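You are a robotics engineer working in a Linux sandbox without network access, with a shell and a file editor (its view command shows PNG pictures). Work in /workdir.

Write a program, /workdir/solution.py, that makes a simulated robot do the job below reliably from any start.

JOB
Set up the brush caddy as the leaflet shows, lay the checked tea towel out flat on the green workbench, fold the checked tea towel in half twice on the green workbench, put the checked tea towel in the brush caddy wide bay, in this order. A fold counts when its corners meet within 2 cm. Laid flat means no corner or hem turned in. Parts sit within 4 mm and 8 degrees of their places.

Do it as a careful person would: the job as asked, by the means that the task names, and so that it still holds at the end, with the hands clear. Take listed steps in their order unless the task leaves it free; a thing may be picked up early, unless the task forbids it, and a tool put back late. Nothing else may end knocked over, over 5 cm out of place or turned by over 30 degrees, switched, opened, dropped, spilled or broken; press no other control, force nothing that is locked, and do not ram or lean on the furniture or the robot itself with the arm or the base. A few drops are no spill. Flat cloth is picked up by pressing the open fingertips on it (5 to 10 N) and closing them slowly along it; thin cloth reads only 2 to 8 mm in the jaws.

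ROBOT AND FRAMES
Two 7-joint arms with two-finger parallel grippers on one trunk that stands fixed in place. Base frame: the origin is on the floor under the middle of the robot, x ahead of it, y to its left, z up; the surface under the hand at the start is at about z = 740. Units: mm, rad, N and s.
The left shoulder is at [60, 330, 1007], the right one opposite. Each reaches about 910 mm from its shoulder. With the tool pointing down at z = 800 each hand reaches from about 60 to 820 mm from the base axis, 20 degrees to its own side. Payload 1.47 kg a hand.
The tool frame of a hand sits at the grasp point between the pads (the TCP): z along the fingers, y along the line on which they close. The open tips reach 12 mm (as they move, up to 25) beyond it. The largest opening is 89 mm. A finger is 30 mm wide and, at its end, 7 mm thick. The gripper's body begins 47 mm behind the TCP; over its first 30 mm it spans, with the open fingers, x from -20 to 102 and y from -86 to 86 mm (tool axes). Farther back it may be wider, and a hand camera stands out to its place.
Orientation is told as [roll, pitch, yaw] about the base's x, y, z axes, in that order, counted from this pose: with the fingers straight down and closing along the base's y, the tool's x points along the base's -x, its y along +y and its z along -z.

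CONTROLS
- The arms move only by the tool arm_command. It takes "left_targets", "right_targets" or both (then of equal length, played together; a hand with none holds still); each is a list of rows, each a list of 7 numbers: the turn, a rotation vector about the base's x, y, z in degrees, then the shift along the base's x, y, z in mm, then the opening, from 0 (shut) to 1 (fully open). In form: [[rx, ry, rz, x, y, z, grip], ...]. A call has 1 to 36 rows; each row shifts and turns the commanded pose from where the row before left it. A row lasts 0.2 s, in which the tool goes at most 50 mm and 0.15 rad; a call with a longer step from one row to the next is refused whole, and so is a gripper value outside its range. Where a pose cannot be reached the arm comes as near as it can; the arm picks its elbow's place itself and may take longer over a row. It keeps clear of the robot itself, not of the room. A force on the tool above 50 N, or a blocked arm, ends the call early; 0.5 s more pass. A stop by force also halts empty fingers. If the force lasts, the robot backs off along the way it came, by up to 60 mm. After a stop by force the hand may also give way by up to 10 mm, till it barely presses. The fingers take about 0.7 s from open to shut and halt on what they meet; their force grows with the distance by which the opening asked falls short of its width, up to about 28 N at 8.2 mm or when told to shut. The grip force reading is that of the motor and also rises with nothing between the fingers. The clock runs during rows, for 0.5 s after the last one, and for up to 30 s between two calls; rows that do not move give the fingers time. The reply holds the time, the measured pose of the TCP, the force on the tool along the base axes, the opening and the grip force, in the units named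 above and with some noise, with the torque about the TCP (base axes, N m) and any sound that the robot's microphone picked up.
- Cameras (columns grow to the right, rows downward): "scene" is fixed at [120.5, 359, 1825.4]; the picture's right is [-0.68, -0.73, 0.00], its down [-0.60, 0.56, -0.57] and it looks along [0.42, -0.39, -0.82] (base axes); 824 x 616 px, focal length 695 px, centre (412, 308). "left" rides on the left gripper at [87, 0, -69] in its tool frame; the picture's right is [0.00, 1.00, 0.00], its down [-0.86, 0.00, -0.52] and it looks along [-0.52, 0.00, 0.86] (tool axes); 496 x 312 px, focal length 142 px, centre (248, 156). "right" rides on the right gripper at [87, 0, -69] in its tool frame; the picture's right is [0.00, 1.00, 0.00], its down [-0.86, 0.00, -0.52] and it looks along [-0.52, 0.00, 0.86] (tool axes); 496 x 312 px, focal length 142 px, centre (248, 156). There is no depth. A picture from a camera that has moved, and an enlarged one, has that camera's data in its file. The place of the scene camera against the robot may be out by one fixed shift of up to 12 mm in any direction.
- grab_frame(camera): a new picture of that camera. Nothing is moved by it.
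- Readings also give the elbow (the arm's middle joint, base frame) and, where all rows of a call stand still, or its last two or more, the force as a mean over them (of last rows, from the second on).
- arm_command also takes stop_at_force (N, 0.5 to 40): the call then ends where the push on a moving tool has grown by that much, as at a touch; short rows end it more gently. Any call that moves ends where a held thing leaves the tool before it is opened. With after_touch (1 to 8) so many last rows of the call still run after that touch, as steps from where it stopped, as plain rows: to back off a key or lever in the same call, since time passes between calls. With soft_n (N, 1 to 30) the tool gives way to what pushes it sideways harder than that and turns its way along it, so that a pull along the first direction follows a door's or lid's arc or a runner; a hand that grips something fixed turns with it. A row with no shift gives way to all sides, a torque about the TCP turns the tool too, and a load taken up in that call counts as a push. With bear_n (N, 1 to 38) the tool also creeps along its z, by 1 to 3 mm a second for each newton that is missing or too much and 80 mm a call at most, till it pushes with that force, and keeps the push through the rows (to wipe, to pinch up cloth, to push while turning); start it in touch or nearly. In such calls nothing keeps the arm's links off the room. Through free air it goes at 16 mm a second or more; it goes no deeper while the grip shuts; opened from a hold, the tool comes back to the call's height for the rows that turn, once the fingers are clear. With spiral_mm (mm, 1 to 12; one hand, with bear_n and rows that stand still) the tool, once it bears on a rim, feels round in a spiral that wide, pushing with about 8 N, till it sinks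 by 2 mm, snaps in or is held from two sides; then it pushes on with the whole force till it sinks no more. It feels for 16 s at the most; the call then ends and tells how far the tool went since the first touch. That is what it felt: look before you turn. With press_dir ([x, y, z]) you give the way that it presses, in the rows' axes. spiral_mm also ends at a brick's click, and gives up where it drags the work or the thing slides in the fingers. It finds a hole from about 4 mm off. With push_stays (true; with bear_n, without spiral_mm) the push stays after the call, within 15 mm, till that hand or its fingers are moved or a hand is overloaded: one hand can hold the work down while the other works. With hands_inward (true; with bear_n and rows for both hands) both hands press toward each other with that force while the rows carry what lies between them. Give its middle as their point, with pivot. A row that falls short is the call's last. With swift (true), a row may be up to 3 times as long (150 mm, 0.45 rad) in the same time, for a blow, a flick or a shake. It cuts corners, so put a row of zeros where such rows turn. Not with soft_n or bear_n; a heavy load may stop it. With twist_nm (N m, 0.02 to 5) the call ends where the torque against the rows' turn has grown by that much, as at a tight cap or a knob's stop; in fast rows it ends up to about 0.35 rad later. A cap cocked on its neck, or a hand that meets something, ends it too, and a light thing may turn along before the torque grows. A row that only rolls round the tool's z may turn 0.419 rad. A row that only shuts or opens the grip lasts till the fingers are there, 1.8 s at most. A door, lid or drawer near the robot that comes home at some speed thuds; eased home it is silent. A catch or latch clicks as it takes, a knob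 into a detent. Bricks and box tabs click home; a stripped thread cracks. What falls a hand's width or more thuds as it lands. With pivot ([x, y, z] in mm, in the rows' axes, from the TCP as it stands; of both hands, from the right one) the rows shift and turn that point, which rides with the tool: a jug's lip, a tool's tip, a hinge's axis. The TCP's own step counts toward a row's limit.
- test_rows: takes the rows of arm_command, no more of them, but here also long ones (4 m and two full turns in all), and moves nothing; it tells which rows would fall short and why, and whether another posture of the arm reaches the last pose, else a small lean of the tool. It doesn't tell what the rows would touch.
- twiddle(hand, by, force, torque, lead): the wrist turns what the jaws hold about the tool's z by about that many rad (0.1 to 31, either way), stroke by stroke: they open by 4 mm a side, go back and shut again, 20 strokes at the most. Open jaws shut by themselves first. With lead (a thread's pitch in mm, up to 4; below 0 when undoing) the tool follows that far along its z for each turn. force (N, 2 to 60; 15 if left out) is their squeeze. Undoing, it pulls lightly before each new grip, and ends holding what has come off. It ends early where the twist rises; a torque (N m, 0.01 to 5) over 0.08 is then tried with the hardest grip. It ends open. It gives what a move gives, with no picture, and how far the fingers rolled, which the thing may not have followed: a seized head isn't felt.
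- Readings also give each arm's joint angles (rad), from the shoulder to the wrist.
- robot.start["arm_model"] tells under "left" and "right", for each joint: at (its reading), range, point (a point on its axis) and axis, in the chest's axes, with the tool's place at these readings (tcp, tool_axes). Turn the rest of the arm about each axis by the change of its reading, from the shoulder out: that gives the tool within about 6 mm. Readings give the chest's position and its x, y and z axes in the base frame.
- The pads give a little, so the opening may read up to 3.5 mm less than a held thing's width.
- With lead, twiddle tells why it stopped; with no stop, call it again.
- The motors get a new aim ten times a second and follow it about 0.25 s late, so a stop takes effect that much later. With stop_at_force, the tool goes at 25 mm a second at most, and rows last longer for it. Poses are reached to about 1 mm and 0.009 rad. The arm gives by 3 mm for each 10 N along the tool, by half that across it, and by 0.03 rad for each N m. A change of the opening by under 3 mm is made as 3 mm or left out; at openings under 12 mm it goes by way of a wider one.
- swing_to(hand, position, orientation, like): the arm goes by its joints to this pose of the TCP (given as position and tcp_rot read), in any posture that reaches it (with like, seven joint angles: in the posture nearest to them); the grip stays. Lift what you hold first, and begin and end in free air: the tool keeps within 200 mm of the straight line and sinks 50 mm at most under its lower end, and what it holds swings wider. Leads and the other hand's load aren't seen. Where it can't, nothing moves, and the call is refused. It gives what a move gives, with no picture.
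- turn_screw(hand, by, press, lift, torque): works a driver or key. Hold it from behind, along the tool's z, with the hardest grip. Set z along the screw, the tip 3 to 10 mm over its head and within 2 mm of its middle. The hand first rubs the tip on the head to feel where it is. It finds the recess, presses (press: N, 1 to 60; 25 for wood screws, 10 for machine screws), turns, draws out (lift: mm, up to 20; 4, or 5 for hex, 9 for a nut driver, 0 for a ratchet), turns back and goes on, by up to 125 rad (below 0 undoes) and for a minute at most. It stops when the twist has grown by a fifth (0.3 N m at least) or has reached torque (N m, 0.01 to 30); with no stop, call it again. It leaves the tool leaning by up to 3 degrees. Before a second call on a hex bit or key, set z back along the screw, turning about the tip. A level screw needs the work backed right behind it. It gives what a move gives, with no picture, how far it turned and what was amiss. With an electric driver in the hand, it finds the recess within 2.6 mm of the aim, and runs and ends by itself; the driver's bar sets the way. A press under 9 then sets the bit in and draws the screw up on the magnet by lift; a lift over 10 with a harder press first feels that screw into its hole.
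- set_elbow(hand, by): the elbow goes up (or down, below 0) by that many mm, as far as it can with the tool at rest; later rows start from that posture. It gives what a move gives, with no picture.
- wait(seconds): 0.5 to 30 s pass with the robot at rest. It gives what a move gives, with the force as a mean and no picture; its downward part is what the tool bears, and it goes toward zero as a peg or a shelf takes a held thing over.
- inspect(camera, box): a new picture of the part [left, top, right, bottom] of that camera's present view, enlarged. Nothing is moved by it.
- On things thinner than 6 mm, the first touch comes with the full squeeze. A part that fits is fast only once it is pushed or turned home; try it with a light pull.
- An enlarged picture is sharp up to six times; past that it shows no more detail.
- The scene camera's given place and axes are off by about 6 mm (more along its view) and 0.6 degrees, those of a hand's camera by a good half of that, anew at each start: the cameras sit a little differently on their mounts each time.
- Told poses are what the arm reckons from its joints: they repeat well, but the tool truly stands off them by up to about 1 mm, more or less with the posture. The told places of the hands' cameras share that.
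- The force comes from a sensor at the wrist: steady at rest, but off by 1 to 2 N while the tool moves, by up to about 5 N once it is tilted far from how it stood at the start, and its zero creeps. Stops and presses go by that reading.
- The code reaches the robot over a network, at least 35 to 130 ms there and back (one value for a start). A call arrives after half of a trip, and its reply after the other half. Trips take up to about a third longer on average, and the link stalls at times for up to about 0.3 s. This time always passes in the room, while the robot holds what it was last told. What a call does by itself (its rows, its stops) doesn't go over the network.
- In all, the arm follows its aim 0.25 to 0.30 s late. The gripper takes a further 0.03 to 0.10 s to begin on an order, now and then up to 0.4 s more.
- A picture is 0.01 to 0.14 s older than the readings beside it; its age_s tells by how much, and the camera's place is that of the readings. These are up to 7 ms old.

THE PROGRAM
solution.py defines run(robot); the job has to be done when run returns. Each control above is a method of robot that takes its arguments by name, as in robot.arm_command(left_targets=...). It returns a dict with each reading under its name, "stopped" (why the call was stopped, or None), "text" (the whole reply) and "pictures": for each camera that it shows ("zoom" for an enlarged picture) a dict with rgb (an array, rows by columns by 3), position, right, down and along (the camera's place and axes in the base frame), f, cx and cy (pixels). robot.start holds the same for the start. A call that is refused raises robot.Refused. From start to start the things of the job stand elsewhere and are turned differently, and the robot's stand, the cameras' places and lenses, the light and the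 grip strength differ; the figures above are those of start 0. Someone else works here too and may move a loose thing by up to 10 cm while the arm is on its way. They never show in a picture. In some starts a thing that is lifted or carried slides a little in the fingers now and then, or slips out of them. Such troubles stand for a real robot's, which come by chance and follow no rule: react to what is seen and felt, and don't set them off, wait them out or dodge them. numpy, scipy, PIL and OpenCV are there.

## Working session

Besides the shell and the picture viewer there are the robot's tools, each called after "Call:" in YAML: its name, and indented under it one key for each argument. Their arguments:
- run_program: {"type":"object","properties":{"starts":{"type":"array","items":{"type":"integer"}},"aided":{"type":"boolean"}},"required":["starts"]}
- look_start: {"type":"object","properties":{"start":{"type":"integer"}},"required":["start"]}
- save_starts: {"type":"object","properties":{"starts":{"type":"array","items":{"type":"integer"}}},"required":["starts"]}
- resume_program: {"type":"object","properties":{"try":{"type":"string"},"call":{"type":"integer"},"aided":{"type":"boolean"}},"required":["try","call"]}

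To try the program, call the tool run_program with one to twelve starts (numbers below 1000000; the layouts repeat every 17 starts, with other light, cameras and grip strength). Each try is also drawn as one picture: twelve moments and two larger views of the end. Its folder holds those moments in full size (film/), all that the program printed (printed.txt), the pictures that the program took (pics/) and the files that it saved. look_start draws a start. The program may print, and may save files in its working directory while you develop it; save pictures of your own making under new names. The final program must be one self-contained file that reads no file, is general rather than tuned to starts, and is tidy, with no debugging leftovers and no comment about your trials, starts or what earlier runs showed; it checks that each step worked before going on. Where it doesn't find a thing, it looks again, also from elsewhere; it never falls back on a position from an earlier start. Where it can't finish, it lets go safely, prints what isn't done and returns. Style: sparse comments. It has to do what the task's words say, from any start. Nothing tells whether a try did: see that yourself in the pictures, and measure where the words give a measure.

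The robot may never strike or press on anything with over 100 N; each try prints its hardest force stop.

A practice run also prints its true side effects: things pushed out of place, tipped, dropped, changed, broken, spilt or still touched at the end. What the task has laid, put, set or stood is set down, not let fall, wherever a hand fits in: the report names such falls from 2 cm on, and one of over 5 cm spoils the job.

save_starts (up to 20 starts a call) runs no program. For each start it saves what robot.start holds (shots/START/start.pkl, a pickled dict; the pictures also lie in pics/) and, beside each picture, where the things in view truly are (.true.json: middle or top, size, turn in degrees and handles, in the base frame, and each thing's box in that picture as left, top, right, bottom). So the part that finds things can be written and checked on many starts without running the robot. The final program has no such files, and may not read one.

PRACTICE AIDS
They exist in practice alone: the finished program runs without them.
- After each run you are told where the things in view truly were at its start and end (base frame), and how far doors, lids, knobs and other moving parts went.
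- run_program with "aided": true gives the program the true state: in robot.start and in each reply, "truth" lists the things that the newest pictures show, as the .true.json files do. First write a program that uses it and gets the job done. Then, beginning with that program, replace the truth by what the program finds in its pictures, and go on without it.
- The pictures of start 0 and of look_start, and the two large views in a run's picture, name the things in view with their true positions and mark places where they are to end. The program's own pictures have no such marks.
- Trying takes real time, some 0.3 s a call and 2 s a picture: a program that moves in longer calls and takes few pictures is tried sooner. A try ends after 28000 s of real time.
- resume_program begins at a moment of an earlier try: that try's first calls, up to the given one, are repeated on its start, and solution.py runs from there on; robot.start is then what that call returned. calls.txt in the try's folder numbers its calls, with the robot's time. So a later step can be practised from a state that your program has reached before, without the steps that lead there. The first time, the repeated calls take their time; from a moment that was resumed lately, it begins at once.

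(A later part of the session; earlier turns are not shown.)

```bash
cd /workdir && ls && cp -r src tmp/src_v10 && wc -l src/*.py && cat src/70_towel.py
```

```text
build.py
cl.sh
devlib.py
exp
hist.py
last.sh
lastn.sh
mock.py
mock2.py
montage.py
pics
r.sh
rows.py
runs
seats.py
seq.py
shots
solution.py
src
start0
t_kin.py
tmp
tops.py
tops.sh
    76 src/00_head.py
    88 src/01_dev.py
   143 src/05_view.py
    62 src/10_kin.py
   241 src/20_motion.py
    98 src/30_seen.py
   304 src/35_things.py
    71 src/40_vantage.py
   130 src/45_scene.py
   134 src/50_grasp.py
   322 src/55_assembly.py
    74 src/57_room.py
   231 src/60_towel_seen.py
   242 src/70_towel.py
   199 src/75_spread.py
   139 src/80_fold.py
    57 src/90_main.py
  2611 total
# ---------------------------------------------------------------- handling cloth

LOW = BENCH + 26


def lowest_edge(R):
    """The lowest edge of the shut fingertips, as counted from their middle."""
    return sum(half * axis * np.clip(-8 * axis[2], -1, 1) for half, axis in ((15, R[:, 0]), (7, R[:, 1])))


def standing(hand, xy, R):
    """The pose, leant as far as the reach needs, in which the lowest edge of the shut fingertips is on the bench at xy."""
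    pose = None, R
    for _ in range(3):
        pose = hand.tip_pose(at(xy, BENCH - 3) - lowest_edge(pose[1]), R, 50)
    if not hand.reaches(*pose):
        raise Failed("the towel is out of reach")
    return pose


def facing(hand, xy, yaw):
    """Of the two yaws that close along the same line, the one that is farther from the wrist's stop."""
    return yaw + 180 * (abs(wrap(yaw - hand.bearing(xy))) < 90)


class Handling:
    """Moves for cloth in the free part of the bench, between the caddy and the right wall."""

    def __init__(self, scene):
        self.scene, self.rig, self.left, self.right = scene, scene.rig, scene.rig.left, scene.rig.right
        self.wall, self.back = scene.left_edge - 1190, scene.front + 400
        if scene.leaflet:
            edge = scene.leaflet.point(grid(0, np.linspace(-210, 210, 22), 0))
            self.back = np.min(edge[(edge[:, 1] < Room.SIDE - 50) & (edge[:, 1] > -620), 0], initial=scene.front + 600)
        # Where the near left corner of the open towel belongs.
        self.home = np.array([max(scene.front + 25, np.clip(self.back - 360, 262, 285)), Room.SIDE - 105])
        log("SITE", self.home, self.back)  # DEV

    def view(self, xy, height, side):
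        hand, scene = self.right, self.scene
        self.rise(hand, 150)
        hand.grip = FULL_OPENING
        eye = at(xy, BENCH + height)
        hand.travel(*hand.leaning(*eye_at(eye, tool(180, -13)), eye))
        plan = Plan(panorama(hand), (scene.front - 10, self.wall + 15), (self.home[0] + 440, side), BENCH + 2)
        cloth = Cloth(plan, (plan.xy[..., 0] > scene.front + 2) & ~np.any([t.covers(plan.xy, 3) for t in scene.furniture()], 0))
        note_cloth(cloth)  # DEV
        return cloth

    def look(self, offset=(150, -200), height=450):
        """The towel from above; where it does not show, from other places."""
        for shift, side in (((0, 0), -20), ((90, -120), -20), ((60, 130), 210)):
            cloth = self.view(self.home + offset + shift, height, Room.SIDE + side)
            if cloth.found:
                return cloth
            self.let_go()
            height = 450
        raise Failed("the towel is not to be seen")

    def rise(self, hand, height):
        if hand.p[2] < BENCH + height - 5:
            hand.move(hand.leaning(at(hand.p, BENCH + height), hand.R, hand.p))

    def stance(self, hand, places, yaws, opening):
        """An orientation with the fingertips level with each other, in which the hand can work at the places."""
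        blocks, points = self.scene.obstacles(), gripper(opening)
        for pitch in sorted(range(-45, 46, 3), key=abs):
            for yaw in yaws:
                R = tool(hand.allows(places[0], yaw), pitch)
                if all(clearance(at(xy, LOW) + points @ R.T, blocks) > 5 and hand.reaches(at(xy, LOW - 8), R)
                       and hand.reaches(at(xy, LOW + 40), R) and hand.forearm_gap(at(xy, LOW - 8), R, blocks) > 60 for xy in places):
                    return R
        raise Failed("the towel is out of reach")

    def hover(self, hand, xy, R, opening):
        self.rise(hand, 125)
        hand.grip = opening
        above = hand.leaning(at(xy, LOW + 100), R, at(xy, LOW + 100))
        carry(hand, above, self.scene.obstacles())
        if hand is self.right and not -0.1 < hand.q[2] < 0.8:
            hand.swing(*above, 0.4)

    def touch(self, hand, xy, R, height=12):
        if hand.move((at(xy, LOW + height), R)) or norm(hand.p[:2] - xy) > 8:
            raise Failed("the hand did not get to the towel")
        hand.shift([0, 0, -height - 22], stop_at_force=2.5)

    def gather(self, hand, force):
        hand.play([hand.row()] * 2 + hand.grip_rows(0, int(hand.grip / 7.2)) + [hand.row()], bear_n=force, press_dir=DOWN)
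        log("PINCH", hand.side, hand.tip, hand.yaw, np.degrees(norm(split_pose(hand.R)[0])), hand.opening, hand.read("grip_force"))  # DEV
        hand.shift(10 * UP)

    def pinch(self, hand, xy, yaw, inward, opening=36, force=5, height=12):
        """Gathers a ridge between the fingertips; a narrow, light pinch takes the top layer alone."""
        R = self.stance(hand, [xy, xy + 15 * inward], [yaw], opening)
        self.hover(hand, xy, R, opening)
        xy = xy + inward * min(np.degrees(norm(split_pose(R)[0])), 7)
        for n in range(3):
            self.touch(hand, xy + 4 * n * inward, R, height)
            self.gather(hand, force + 1.5 * n)
            if hand.opening > 1.4:
                return
            hand.set_grip(opening + 10 * n + 10)
        raise Failed("the fingers missed the towel")

    def pinch_corner(self, hand, corner, height=12):
        """Pinches a ridge that runs out to the tip."""
        xy = corner.tip + 24 * corner.inward
        self.pinch(hand, xy, facing(hand, xy, heading(corner.inward)), corner.inward, height=height)

    def pinch_hem(self, hand, tip, along, across, inset=(24, 22), force=5):
        """Pinches a ridge that runs along the hem that leads from a corner to the other hand."""
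        self.pinch(hand, tip + inset[0] * along + inset[1] * across, heading(along) + 180 * (hand is self.left), along, 38, force)

    def pinch_layers(self, hand, xy, R, least):
        """Raises a ridge in all layers, then eases off before closing on it, so that its two sides stay equal."""
        p, R = standing(hand, xy, R)
        self.hover(hand, p[:2], R, 43)
        for opening in (43, 47, 51):
            hand.grip = opening
            self.touch(hand, p[:2], R, 20)
            hand.play([hand.row()] * 2 + hand.grip_rows(opening - 27, 5) + [hand.row()], bear_n=11, press_dir=DOWN)
            hand.play([hand.row(6 * UP)] + hand.grip_rows(0, 2) + [hand.row()] * 2 + [hand.row(4 * UP)] + [hand.row()] * 2)
            log("PINCH", hand.side, hand.tip, hand.yaw, np.degrees(norm(split_pose(hand.R)[0])), hand.opening, hand.read("grip_force"))  # DEV
            if least < hand.opening < 8:
                return
            hand.shift(-12 * UP, stop_at_force=2.5)
            hand.play([hand.row()] + hand.grip_rows(opening, 6) + [hand.row()], bear_n=9, press_dir=DOWN)
            hand.shift(30 * UP)
        raise Failed("the fingers do not get the layers")

    def release(self, *hands, smooth=False):
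        """Sets the pinches down; the opening fingers may smooth them out."""
        for hand in hands if smooth else ():
            hand.shift([0, 0, LOW - 8 - hand.p[2]], speed=20, stop_at_force=2.5)
            hand.play([hand.row()] + hand.grip_rows(36, 4) + [hand.row()], bear_n=3, press_dir=DOWN)
        self.rig.play({h: h.grip_rows(36, 1 if smooth else 3) + self.withdrawal(h) for h in hands})

    def withdrawal(self, hand):
        top = hand.p + 50 * (UP - hand.R[:, 2])
        return hand.rows(hand.p + 10 * (UP - hand.R[:, 2]), hand.leaning(top, hand.R, top))

    def park_left(self):
        hand = self.left
        if hand.p[1] < 0:
            hand.move(hand.leaning(at(hand.p, max(hand.p[2], BENCH + 250)), hand.R, hand.p))
            hand.travel(*hand.pose([400, 40, BENCH + 320], 110))

    def shake(self, *hands):
        self.rig.play({h: [h.row([0, 0, 110]), h.row([0, 0, -110])] * 3 + [h.row()] * 3 for h in hands}, swift=True)
        self.check_hold(*hands)

    def check_hold(self, *hands):
        if any(hand.opening < 0.5 for hand in hands):
            raise Failed("the towel slipped out")

    def pair(self, grips, span, ahead, height, back=0.0, aside=-18):
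        """Places for the fingertips of both hands, counted from home; back swings the fingers toward the robot."""
        x, y = self.home + [ahead, aside]
        return [(np.array([x, y - offset, BENCH + height]), turn([0, 1, 0], back) @ R) for offset, R in zip((0, span), grips)]

    def lift(self, stop, height=110):
        left, right = self.left, self.right
        apart = unit(at(right.p - left.p, 0))
        self.rig.together([(h.tip + height * UP + s * 0.07 * height * apart, h.R) for h, s in ((left, 1), (right, -1))], stop)
        self.check_hold(left, right)

    def stretch(self, grips, most):
        """Draws what both hands hold taut along y, with room to shake it; returns the span."""
        left, right = self.left, self.right
        by = np.array([0, norm(left.tip - right.tip) - most, 0])
        self.rig.play({left: left.rows(left.tip_pose(left.tip, grips[0], 125)),
                       right: right.rows((right.p, right.tip_pose(right.tip + 0.8 * by, grips[1], 125)[1]))})
        if not right.shift(by, speed=20, stop_at_force=3):
            raise Failed("the towel slipped out")
        right.shift([0, 8, 0])
        log("SPAN", norm(left.tip - right.tip))  # DEV
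        return norm(left.tip - right.tip)

    def draw_on(self, grips, span, height, stops, aside=-18):
        """Lets the hanging cloth down before the bench and draws it on over the edge, which combs it out."""
        edge = self.scene.front - 25 - self.home[0]
        for way, speed in ((((edge + 60, height, 30), (edge, height, 42)), 30), (((edge, 60, 42),), 22)):
            way = [self.pair(grips, span, *stop, aside) for stop in way]
            try:
                self.rig.together(*way, speed=speed)
            except Failed:
                self.right.swing(self.right.p, self.right.R, -0.4)
                self.rig.together(way[-1], speed=speed)
            self.rig.wait()
        self.rig.together(*[self.pair(grips, span, *stop, aside) for stop in ((edge + 70, stops[0][1] + 12, 20), *stops)], speed=25)
        self.check_hold(self.left, self.right)

    def rub(self, tracks, height=25):
        """Presses shut fingertips on the cloth and takes it along tracks, each a list of (place, orientation)."""
        rows = {}
        for hand, track in tracks.items():
            edge = track[0][1].T @ lowest_edge(standing(hand, *track[0])[1])
            poses = [hand.tip_pose(at(xy, BENCH - 3) - at(R @ edge, 0), R, 50) for xy, R in track]
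            if not all(hand.reaches(*pose) for pose in poses):
                raise Failed("the towel is out of reach")
            poses = [(p - lowest_edge(R)[2] * UP, R) for p, R in poses]
            self.hover(hand, poses[0][0][:2], poses[0][1], 0)
            self.touch(hand, poses[0][0][:2], poses[0][1], height)
            log("RUB", hand.side, [int(np.degrees(norm(split_pose(R)[0]))) for _, R in poses])  # DEV
            steps = [(b[0] - a[0], np.degrees(rotvec(b[1] @ a[1].T))) for a, b in zip(poses, poses[1:])]
            rows[hand] = [hand.row()] + [hand.row(shift, spin * min(1, 8 / (norm(spin) + 1e-9))) for shift, spin in steps] + [hand.row()]
        self.rig.play(rows, bear_n=4, press_dir=DOWN)
        self.rig.play({hand: self.withdrawal(hand) for hand in tracks})
        self.park_left()

    def turn_round(self, cloth, angle, goal):
        """Turns the cloth by up to about a quarter, with two fingertips, and brings its middle to the goal."""
        inside, tracks = ndimage.distance_transform_edt(cloth.mask), {}
        firsts = 107 - angle / 2 + np.array([0, -9, -18, -27, 9, -36, 18, -45, 27, -54, 36, -63, 45])
        first = max((a for a in firsts if 30 < min(a, a + angle) and max(a, a + angle) < 160),
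                    key=lambda a: min(25, *cloth.plan.sample(inside, cloth.centre + np.outer([110, -110], direction(a)))))
        for hand, radius, yaw in ((self.left, 110, 28), (self.right, -110, 118)):
            tracks[hand] = [(cloth.centre + s * (goal - cloth.centre) + radius * direction(first + s * angle),
                             tool(first + s * angle + yaw)) for s in np.linspace(0, 1, 23)]
        self.rub(tracks)

    def let_go(self):
        """Sets down whatever is held, on the bench."""
        holding = [hand for hand in (self.left, self.right) if hand.grip == 0 and hand.opening > 0.5]
        for hand in (self.left, self.right):
            if hand not in holding:
                hand.set_grip(36)
                self.rise(hand, 150)
        if self.left not in holding:
            self.park_left()
        elif self.right not in holding:
            self.right.travel(*self.right.pose(at(self.home + [100, -400], BENCH + 300), 225))
        if holding:
            middle = np.mean([hand.tip for hand in holding], 0)
            place = self.home + [170, -150 if self.right in holding else -40]
            for shift in (at(place, middle[2]) - middle, (BENCH + 25 - middle[2]) * UP):
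                self.rig.play({hand: hand.rows(hand.tip_pose(hand.tip + shift, hand.R), speed=30) for hand in holding})
            self.release(*holding)
        self.park_left()
```

```bash
cd /workdir && cat src/80_fold.py && cat tmp/exp.py && cat tmp/queue.txt
```

```text
# ---------------------------------------------------------------- folding and stowing

FOLDS = 6


class Towel(Spreading):
    def fold_across(self, cloth):
        """Lifts the towel by the middles of its side hems and draws both halves onto the bench together."""
        corners = np.array([corner.tip for corner in cloth.four()])
        left, right = corners[:2].mean(0), corners[2:].mean(0)
        across, grips = unit(right - left), (tool(90), tool(270))
        for hand, middle, inward in ((self.right, right, -across), (self.left, left, across)):
            xy = middle + 16 * inward
            self.pinch_layers(hand, xy, self.stance(hand, [xy, xy + 15 * inward], [heading(-inward)], 43), 1.5)
        self.lift(self.pair(grips, norm(right - left) - 60, 130, 182))
        span = self.stretch(grips, 340)
        spy(self, "halves")  # DEV
        self.draw_on(grips, span, 182, ((140, 18, 5), (152, 9, 5)))
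        self.release(self.right, self.left)
        self.park_left()

    def fold_again(self, cloth):
        """The same with the strip, which lies along x."""
        corners = cloth.quad()
        left, right = corners[:2].mean(0), corners[2:].mean(0)
        aside, pitches = unit(left - right), (-30, 10)
        on_hems = right + 16 * aside, tool(heading(aside), pitches[1])
        self.hover(self.right, on_hems[0], standing(self.right, *on_hems)[1], 43)
        self.pinch_layers(self.left, left - 16 * aside, tool(heading(aside), pitches[0]), 1.5)
        self.left.shift(4 * UP)
        self.pinch_layers(self.right, *on_hems, 2.9)
        grips, span = [tool(90, pitch) for pitch in pitches], norm(self.left.tip - self.right.tip)
        self.lift(self.pair(grips, span, 130, 165, aside=-105), 60)
        spy(self, "quarters")  # DEV
        self.draw_on(grips, span, 165, ((136, 18, 18), (148, 9, 18)), -105)
        self.release(self.right, self.left)
        self.park_left()

    def turn_lengthwise(self, strip):
        """Turns the strip until it lies along x, with its fold on the left; returns it as seen then."""
        for _ in range(3):
            self.turn_round(strip, wrap(110 - heading(strip.box()[1]), 180) + 70, self.home + [155, -155])
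            strip = self.look()
            say("spin", strip)  # DEV
            if abs(wrap(heading(strip.box()[1]), 180)) < 20:
                return strip
        raise Failed("the strip does not turn")

    def fold_twice(self, cloth, slack):
        """Returns the folded towel as seen; a fold is good if it is hardly more than half as large as before."""
        left, near, right, far = cloth.sides()
        say("flat", cloth); mark("fold1")  # DEV
        self.fold_across(cloth)
        strip = self.look()
        say("fold1", strip); mark("spin")  # DEV
        length, width = strip.box()[2:]
        if not (-8 < width - (left + right) / 4 < 10 + slack and abs(length - (near + far) / 2) < 20 + slack):
            raise Failed("the corners of the first fold do not meet")
        strip = self.turn_lengthwise(strip)
        mark("fold2")  # DEV
        self.fold_again(strip)
        square = self.look()
        close(self, square.centre); say("fold2", square)  # DEV
        (left, near, right, far), (length, width) = square.sides(), strip.box()[2:]
        log("JUDGE", near - width, right - length / 2, left - length / 2, far - width)  # DEV
        if not (-15 < near - width < 13 + slack and -12 < right - length / 2 < 11 + slack and max(square.box()[2:]) < 175):
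            raise Failed("the corners of the second fold do not meet")
        return square

    def fold(self):
        """Lays the towel flat and folds it, anew where a fold comes out badly; returns it as seen."""
        for attempt in range(FOLDS):
            cloth = self.spread("fold" if attempt else "heap")
            try:
                square = self.fold_twice(cloth, max(attempt - 1, 0))
                if self.rig.reply["clock"] < TRUTH.get("again", 0): log("FORCED"); continue  # DEV
                return square
            except Failed as trouble:
                log("TROUBLE", trouble)  # DEV
                print(f"Beginning again with the towel: {trouble}.")
                self.let_go()
        raise Failed("the corners of the folds do not meet")

    def push_aside(self, cloth, y):
        """Drags the folded towel to the right of y."""
        by = y - cloth.outline[:, 1].max()
        if by < 0:
            self.rub({self.right: [(cloth.centre + [0, s * by - 35], tool(180)) for s in np.linspace(0, 1, 16)]})

    def scoop(self, edge, inward, yaw, depth=70):
        """Gathers all layers from an edge: the outer finger sweeps in while the inner one stands on the cloth."""
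        hand, opening = self.right, depth + 6
        xy, R = edge + inward * (opening / 2 - 6), turn(at(perp(inward), 0), -3) @ tool(yaw)
        self.hover(hand, xy, R, opening)
        self.touch(hand, xy, R, 20)
        rows = [hand.row()] * 2
        for hand.grip in np.linspace(opening, 14, 13)[1:]:
            rows.append(hand.row(at(inward, 0) * (opening - 14) / 24))
        hand.play(rows + hand.grip_rows(0) + [hand.row()] * 2, bear_n=12, press_dir=DOWN)
        log("SCOOP", hand.opening, hand.p)  # DEV

    def stow(self, cloth):
        """Carries the folded towel by its far edge and draws it into the wide bay, over the near rim."""
        hand, caddy = self.right, self.scene.caddy
        corners, side = cloth.quad(), np.sign(direction(caddy.yaw)[1])
        inward = unit(perp(corners[0] - corners[3]))
        self.scoop((corners[0] + corners[3]) / 2, inward, heading(inward) - 90 * side)
        bay, away, R = caddy.point([Caddy.BAY, 0, 0])[:2], direction(caddy.yaw - 90 * side), tool(caddy.yaw)

        def over(ahead, height):
            return hand.tip_pose(at(bay + ahead * away, BENCH + height), R)

        hand.move(at(hand.p, BENCH + 200), hand.leaning(at(hand.p, BENCH + 330), hand.R, hand.p), speed=25)
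        self.check_hold(hand)
        hand.move(over(-115, 305), over(-115, 130), speed=20)
        self.rig.wait(1.0)
        self.check_hold(hand)
        spy(self, "over bay")  # DEV
        hand.move(over(-115, 100), over(-85, 78), over(-40, 55), over(5, 32), over(18, Caddy.FLOOR + 14), speed=15)
        hand.shift([0, 0, -25], stop_at_force=2.5)
        rows = [hand.row()]
        for hand.grip in np.linspace(14, 60, 7)[1:]:
            rows.append(hand.row(at(away, 0) * 3.8))
        hand.play(rows + [hand.row()], bear_n=4, press_dir=DOWN)
        hand.move(hand.p + 30 * UP, hand.p + 220 * UP, speed=30)

    def is_stowed(self):
        """Whether the towel is seen within the wide bay."""
        hand, caddy = self.right, self.scene.caddy
        bay = caddy.point([Caddy.BAY, 0, Caddy.FLOOR])
        hand.grip = FULL_OPENING
        look_down(hand, bay, 400, 180)
        plan = Plan(panorama(hand), (self.scene.front, bay[1] - 350), bay[:2] + 250, BENCH + 14)
        local = (plan.xy - bay[:2]) @ turn(UP, caddy.yaw)[:2, :2]
        others = [thing.covers(plan.xy, 3) for thing in self.scene.furniture() if thing is not caddy]
        cloth = Cloth(plan, ~np.any(others + [caddy.covers(plan.xy, 60) & (local[..., 0] > 92)], 0))
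        note_cloth(cloth); say("stowed", cloth)  # DEV
        if cloth.found: log("BAY", local[cloth.mask].min(0), local[cloth.mask].max(0), cloth.share)  # DEV
        return cloth.found and np.percentile(np.abs(local[cloth.mask]).max(1), 98) < 100
def pop_variant():
    L=open('/workdir/tmp/queue.txt').read().strip().split('\n')
    open('/workdir/tmp/queue.txt','w').write('\n'.join(L[1:]))
    return L[0]
def layers(T,hand,xy,R,opening=43,until=16,rise=6,force=11,steps=5,shut=2):
    p,R=standing(hand,xy,R); T.hover(hand,p[:2],R,opening); T.touch(hand,p[:2],R,20)
    hand.play([hand.row()]*2+hand.grip_rows(until,steps)+[hand.row()],bear_n=force,press_dir=DOWN)
    if hand is T.right: spy(T,'gathered',at(xy,BENCH),50)
    z=hand.p[2]; hand.shift(rise*UP)
    hand.play(hand.grip_rows(0,shut)+[hand.row()]*3)
    log("PINCH",hand.side,hand.tip,hand.yaw,0,hand.opening,hand.read("grip_force"))
    if hand is T.right: spy(T,'shut',at(xy,BENCH),50)
def fold2(self,cloth,L={},R={},off=(0,0),drop=0,pitches=(-30,10),up=8,inset=16):
    corners=cloth.quad(); left,right=corners[:2].mean(0)+[off[0],0],corners[2:].mean(0)+off
    aside=unit(left-right); on_hems=right+inset*aside,tool(heading(aside),pitches[1])
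    self.hover(self.right,on_hems[0],standing(self.right,*on_hems)[1],R.get('opening',43))
    layers(self,self.left,left-16*aside,tool(heading(aside),pitches[0]),**L); self.left.shift(up*UP)
    layers(self,self.right,*on_hems,**R)
    grips,span=[tool(90,pitch) for pitch in pitches],norm((self.left.tip-self.right.tip)[:2])
    pair=self.pair
    def lower(grips,span,ahead,height,back=0.,aside=-18):
        a,b=pair(grips,span,ahead,height,back,aside)
        return [a,(b[0]-[drop*(height<40),0,drop*(height>=40)],b[1])]
    self.pair=lower
    self.lift(self.pair(grips,span,130,165,aside=-105),60); spy(self,"quarters")
    self.draw_on(grips,span,165,((136,18,18),(148,9,18)),-105)
    self.release(self.right,self.left); self.park_left()
@guard
def run(robot):
    rig,scene,room=load_state(robot); T=Towel(scene); v=pop_variant(); log('VARIANT',v); print(v)
    strip=T.view(T.home+(150,-200),450,Room.SIDE-20); mark('fold2')
    eval('fold2(T,strip,%s)'%v)
    sq=T.look(); say('fold2',sq); close(T,sq.centre+[40,0],260)
    for l in open('log.txt'):
        if l.startswith(('PINCH','SAY')) : print(l.strip())
L=dict(opening=86,until=24,rise=6,steps=10),R=dict(opening=86,until=24,rise=6,steps=10)
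```

```bash
cd /workdir && cat src/57_room.py && cat src/90_main.py && cat runs/094*/log.txt | tail -30
```

```text
# ---------------------------------------------------------------- making room

class Room:
    """Slides the caddy and the board to the left, to make room for the towel, and back again."""
    SIDE = -140.0
    # Where each is gripped, the tool's yaw against its own and the width between the fingers.
    HOLDS = {"caddy": ((-153, 0, 14 + TIP), 90, 4), "board": ((-50, 14, 16 + TIP), 180, 34)}

    def __init__(self, scene):
        self.scene = scene
        self.moved = dict.fromkeys(self.HOLDS, 0.0)

    def find(self, name):
        scene = self.scene
        for _ in range(3):
            thing, hand = getattr(scene, name), scene.use(scene.rig.right)
            if thing:
                look_down(hand, thing.point([0, 0, 0]), 330, hand.bearing(thing.xy) + 180)
                view = close_view(hand, thing.point(grid([-155, 155], [-80, 80], 20)), 20)
                seen, share = thing.fitted([view], 8.0, 2.0, 0.5)
                log("ROOM", name, share, seen.xy, seen.yaw, seen.xy - thing.xy)  # DEV
                if share > 0.28:
                    setattr(scene, name, seen)
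                    return seen
            scene.survey()
        raise Failed(f"the {name} is not to be seen")

    def slide(self, name, thing, by):
        local, yaw, width = self.HOLDS[name]
        p = thing.point(local)
        poses = [(hand, tool(thing.yaw + yaw + flip)) for hand in self.scene.rig.hands.values() for flip in (0, 180)]
        others = np.array([b for other in self.scene.furniture() if other is not thing for b in other.blocks()]
                          + [block(self.scene.caddy.point([95, 0, 0]), (55, 95), BENCH + 155, self.scene.caddy.yaw)])
        poses = [(hand, R) for hand, R in poses if abs(wrap(split_pose(R)[1] - hand.bearing(p))) > 35
                 and all(hand.reaches(p + shift, R) for shift in ([0, by, 0], [0, by, 150], [0, 0, 150], [0, 0, 0]))]
        if not poses:
            raise Failed(f"the {name} is out of reach")
        hand, R = max(poses, key=lambda pose: min(clearance(p + gripper(width + 20) @ pose[1].T, others), 30)
                      - abs(norm(p[:2] - pose[0].chain.shoulder[:2]) - 450) / 20)
        self.scene.use(hand).move(hand.leaning(at(hand.p, max(hand.p[2], CRUISE)), hand.R, hand.p), grip=width + 20)
        hand.travel(*hand.leaning(at(p, CRUISE), R, p))
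        hand.move((p + 40 * UP, R))
        if not hand.move(p, stop_at_force=4):
            hand.set_grip(max(width - 9, 0))
            if width - 4 < hand.opening < width + 4:
                hand.shift([0, by, 0], speed=12)
                self.moved[name] += hand.p[1] - p[1]
                thing.xy = thing.xy + (hand.p - p)[:2]
            hand.set_grip(width + 20, 2)
        hand.move(hand.p + 50 * UP, hand.leaning(at(hand.p, CRUISE), R, hand.p))

    def arrange(self, wanted):
        for name in self.HOLDS:
            for _ in range(4):
                thing = self.find(name)
                by = wanted(name, thing)
                if abs(by) < 12:
                    break
                self.slide(name, thing, by)
            else:
                raise Failed(f"the {name} does not move")

    def make(self):
        def wanted(name, thing):
            u, v, du, dv, _ = thing.SOLID[0]
            ys = thing.point(grid([-du, du], [-dv, dv], 0))[:, 1]
            return max(min(self.SIDE - ys.min(), self.scene.left_edge - 8 - ys.max()), 0)

        self.arrange(wanted)

    def restore(self):
        self.arrange(lambda name, thing: -self.moved[name])




# ---------------------------------------------------------------- the job

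def put_away(towel, room):
    """Folds the towel beside the caddy, slides the caddy back and lays the towel in it."""
    scene = towel.scene
    for _ in range(2):
        room.make()
        save_state(scene, room); TRUTH.update(until=towel.rig.reply["clock"] + UNTIL, again=towel.rig.reply["clock"] + AGAIN)  # DEV
        cloth = towel.fold()
        mark("restore")  # DEV
        towel.push_aside(cloth, scene.caddy.xy[1] - room.moved["caddy"] - 185)
        room.restore()
        towel.park_left()
        try:
            cloth = towel.look()
            say("before", cloth); mark("stow")  # DEV
            towel.stow(cloth)
            if towel.is_stowed():
                return
        except Failed as trouble:
            log("TROUBLE", trouble)  # DEV
            print(f"Beginning again with the towel: {trouble}.")
            towel.let_go()
    raise Failed("the towel is not in the wide bay")


def attempt(*actions):
    """Does each action as far as it goes."""
    for action in actions:
        try:
            action()
        except Failed as trouble:
            log("TROUBLE", trouble)  # DEV
            print(f"Not done: {trouble}.")


@guard  # DEV
def run(robot):
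    scene = Scene(Rig(robot))
    assembly, room = Assembly(scene), Room(scene)
    missing = assembly.run()
    if missing:
        attempt(assembly.put_back)
        print(f"Not done: the caddy lacks {', '.join(missing)}; the towel is neither folded nor in the caddy.")
        return
    towel = Towel(scene)
    try:
        put_away(towel, room)
    except Failed as trouble:
        log("TROUBLE", trouble)  # DEV
        print(f"Not done: {trouble}; the towel is not folded and put in the caddy.")
        attempt(towel.let_go, room.restore)
    attempt(lambda: assembly.check(3.5), *(lambda hand=hand: scene.park(hand) for hand in assembly.hands))
    if assembly.missing():
        print(f"Not done: no longer seen in place: {', '.join(assembly.missing())}.")
DUET [(True, 35), (True, 21)] 21.48
DUET [(True, 34), (True, 20)] 21.48
DUET [(True, 34), (True, 20)] 21.48
   . 761.0 rt162 l 11 [415.6, -338.8, 770.0] y95 l35 j3 0.3 F [-1.4, -1.4, 3.5] g 2.0 23.8  
   . 761.0 rt162 r 11 [395.7, -441.1, 772.0] y89 l21 j3 0.2 F [-2.7, 1.4, 4.2] g 5.6 28.2  
   . 764.0 rt171 r 6 [410.8, -450.2, 868.3] y88 l20 j3 0.2 F [-0.2, 0.8, -0.3] g 36.4 0.0  
   . 764.0 rt171 l 6 [429.9, -313.6, 859.0] y95 l34 j3 0.3 F [-0.2, -0.5, 1.0] g 35.6 0.1  
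   . 766.0 rt173 l 3 [429.8, -313.6, 989.0] y95 l34 j3 0.3 F [-0.2, -0.8, 0.2] g 35.6 0.0  
   . 769.2 rt175 l 9 [400.1, 39.8, 1061.3] y110 l0 j3 0.2 F [-0.2, -0.3, 0.2] g 35.6 0.0  
   . 770.0 rt175 r 1 [409.9, -449.9, 889.2] y88 l21 j3 0.2 F [-1.3, 0.9, -0.2] g 36.4 0.0  
   . 773.8 rt178 r 16 [343.3, -445.7, 1104.1] y-180 l13 j3 -0.1 F [-0.6, 0.4, 0.0] g 88.8 0.0  
TOWEL [[269, -463, 747], [281, -462, 749], [276, -474, 741], [272, -471, 745]] 0.26 765.0 [12.0, 15.0, 6.0, 9.0]
SAY fold2 [163.0, 158.0] [155.0, 156.0, 164.0, 145.0] 0.26 [12, 14, 9, 15, 13, 6] [7, 9, 1, 5]
   . 776.2 rt182 r 5 [295.3, -388.0, 928.7] y180 l3 j3 0.1 F [-0.9, 0.3, 0.1] g 88.8 0.0  
FAILED KeyError('right')
Traceback (most recent call last):
  File "solution.py", line 150, in run
    try: fn(robot)  # DEV
         ~~^^^^^^^
  File "solution.py", line 2644, in run
    sq=T.look(); say('fold2',sq); close(T,sq.centre+[40,0],260)
                                  ~~~~~^^^^^^^^^^^^^^^^^^^^^^^^
  File "solution.py", line 158, in close
    zoom(hand, at(xy, BENCH) + grid([-90, 90], [-100, 100], 0), 5); TRUTH["tag"] = ""; true_towel()  # DEV
    ~~~~^^^^^^^^^^^^^^^^^^^^^^^^^^^^^^^^^^^^^^^^^^^^^^^^^^^^^^^^^^
  File "solution.py", line 1021, in zoom
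    whole = hand.rig.robot.start["pictures"][hand.side]
            ~~~~~~~~~~~~~~~~~~~~~~~~~~~~~~~~^^^^^^^^^^^
KeyError: 'right'
```

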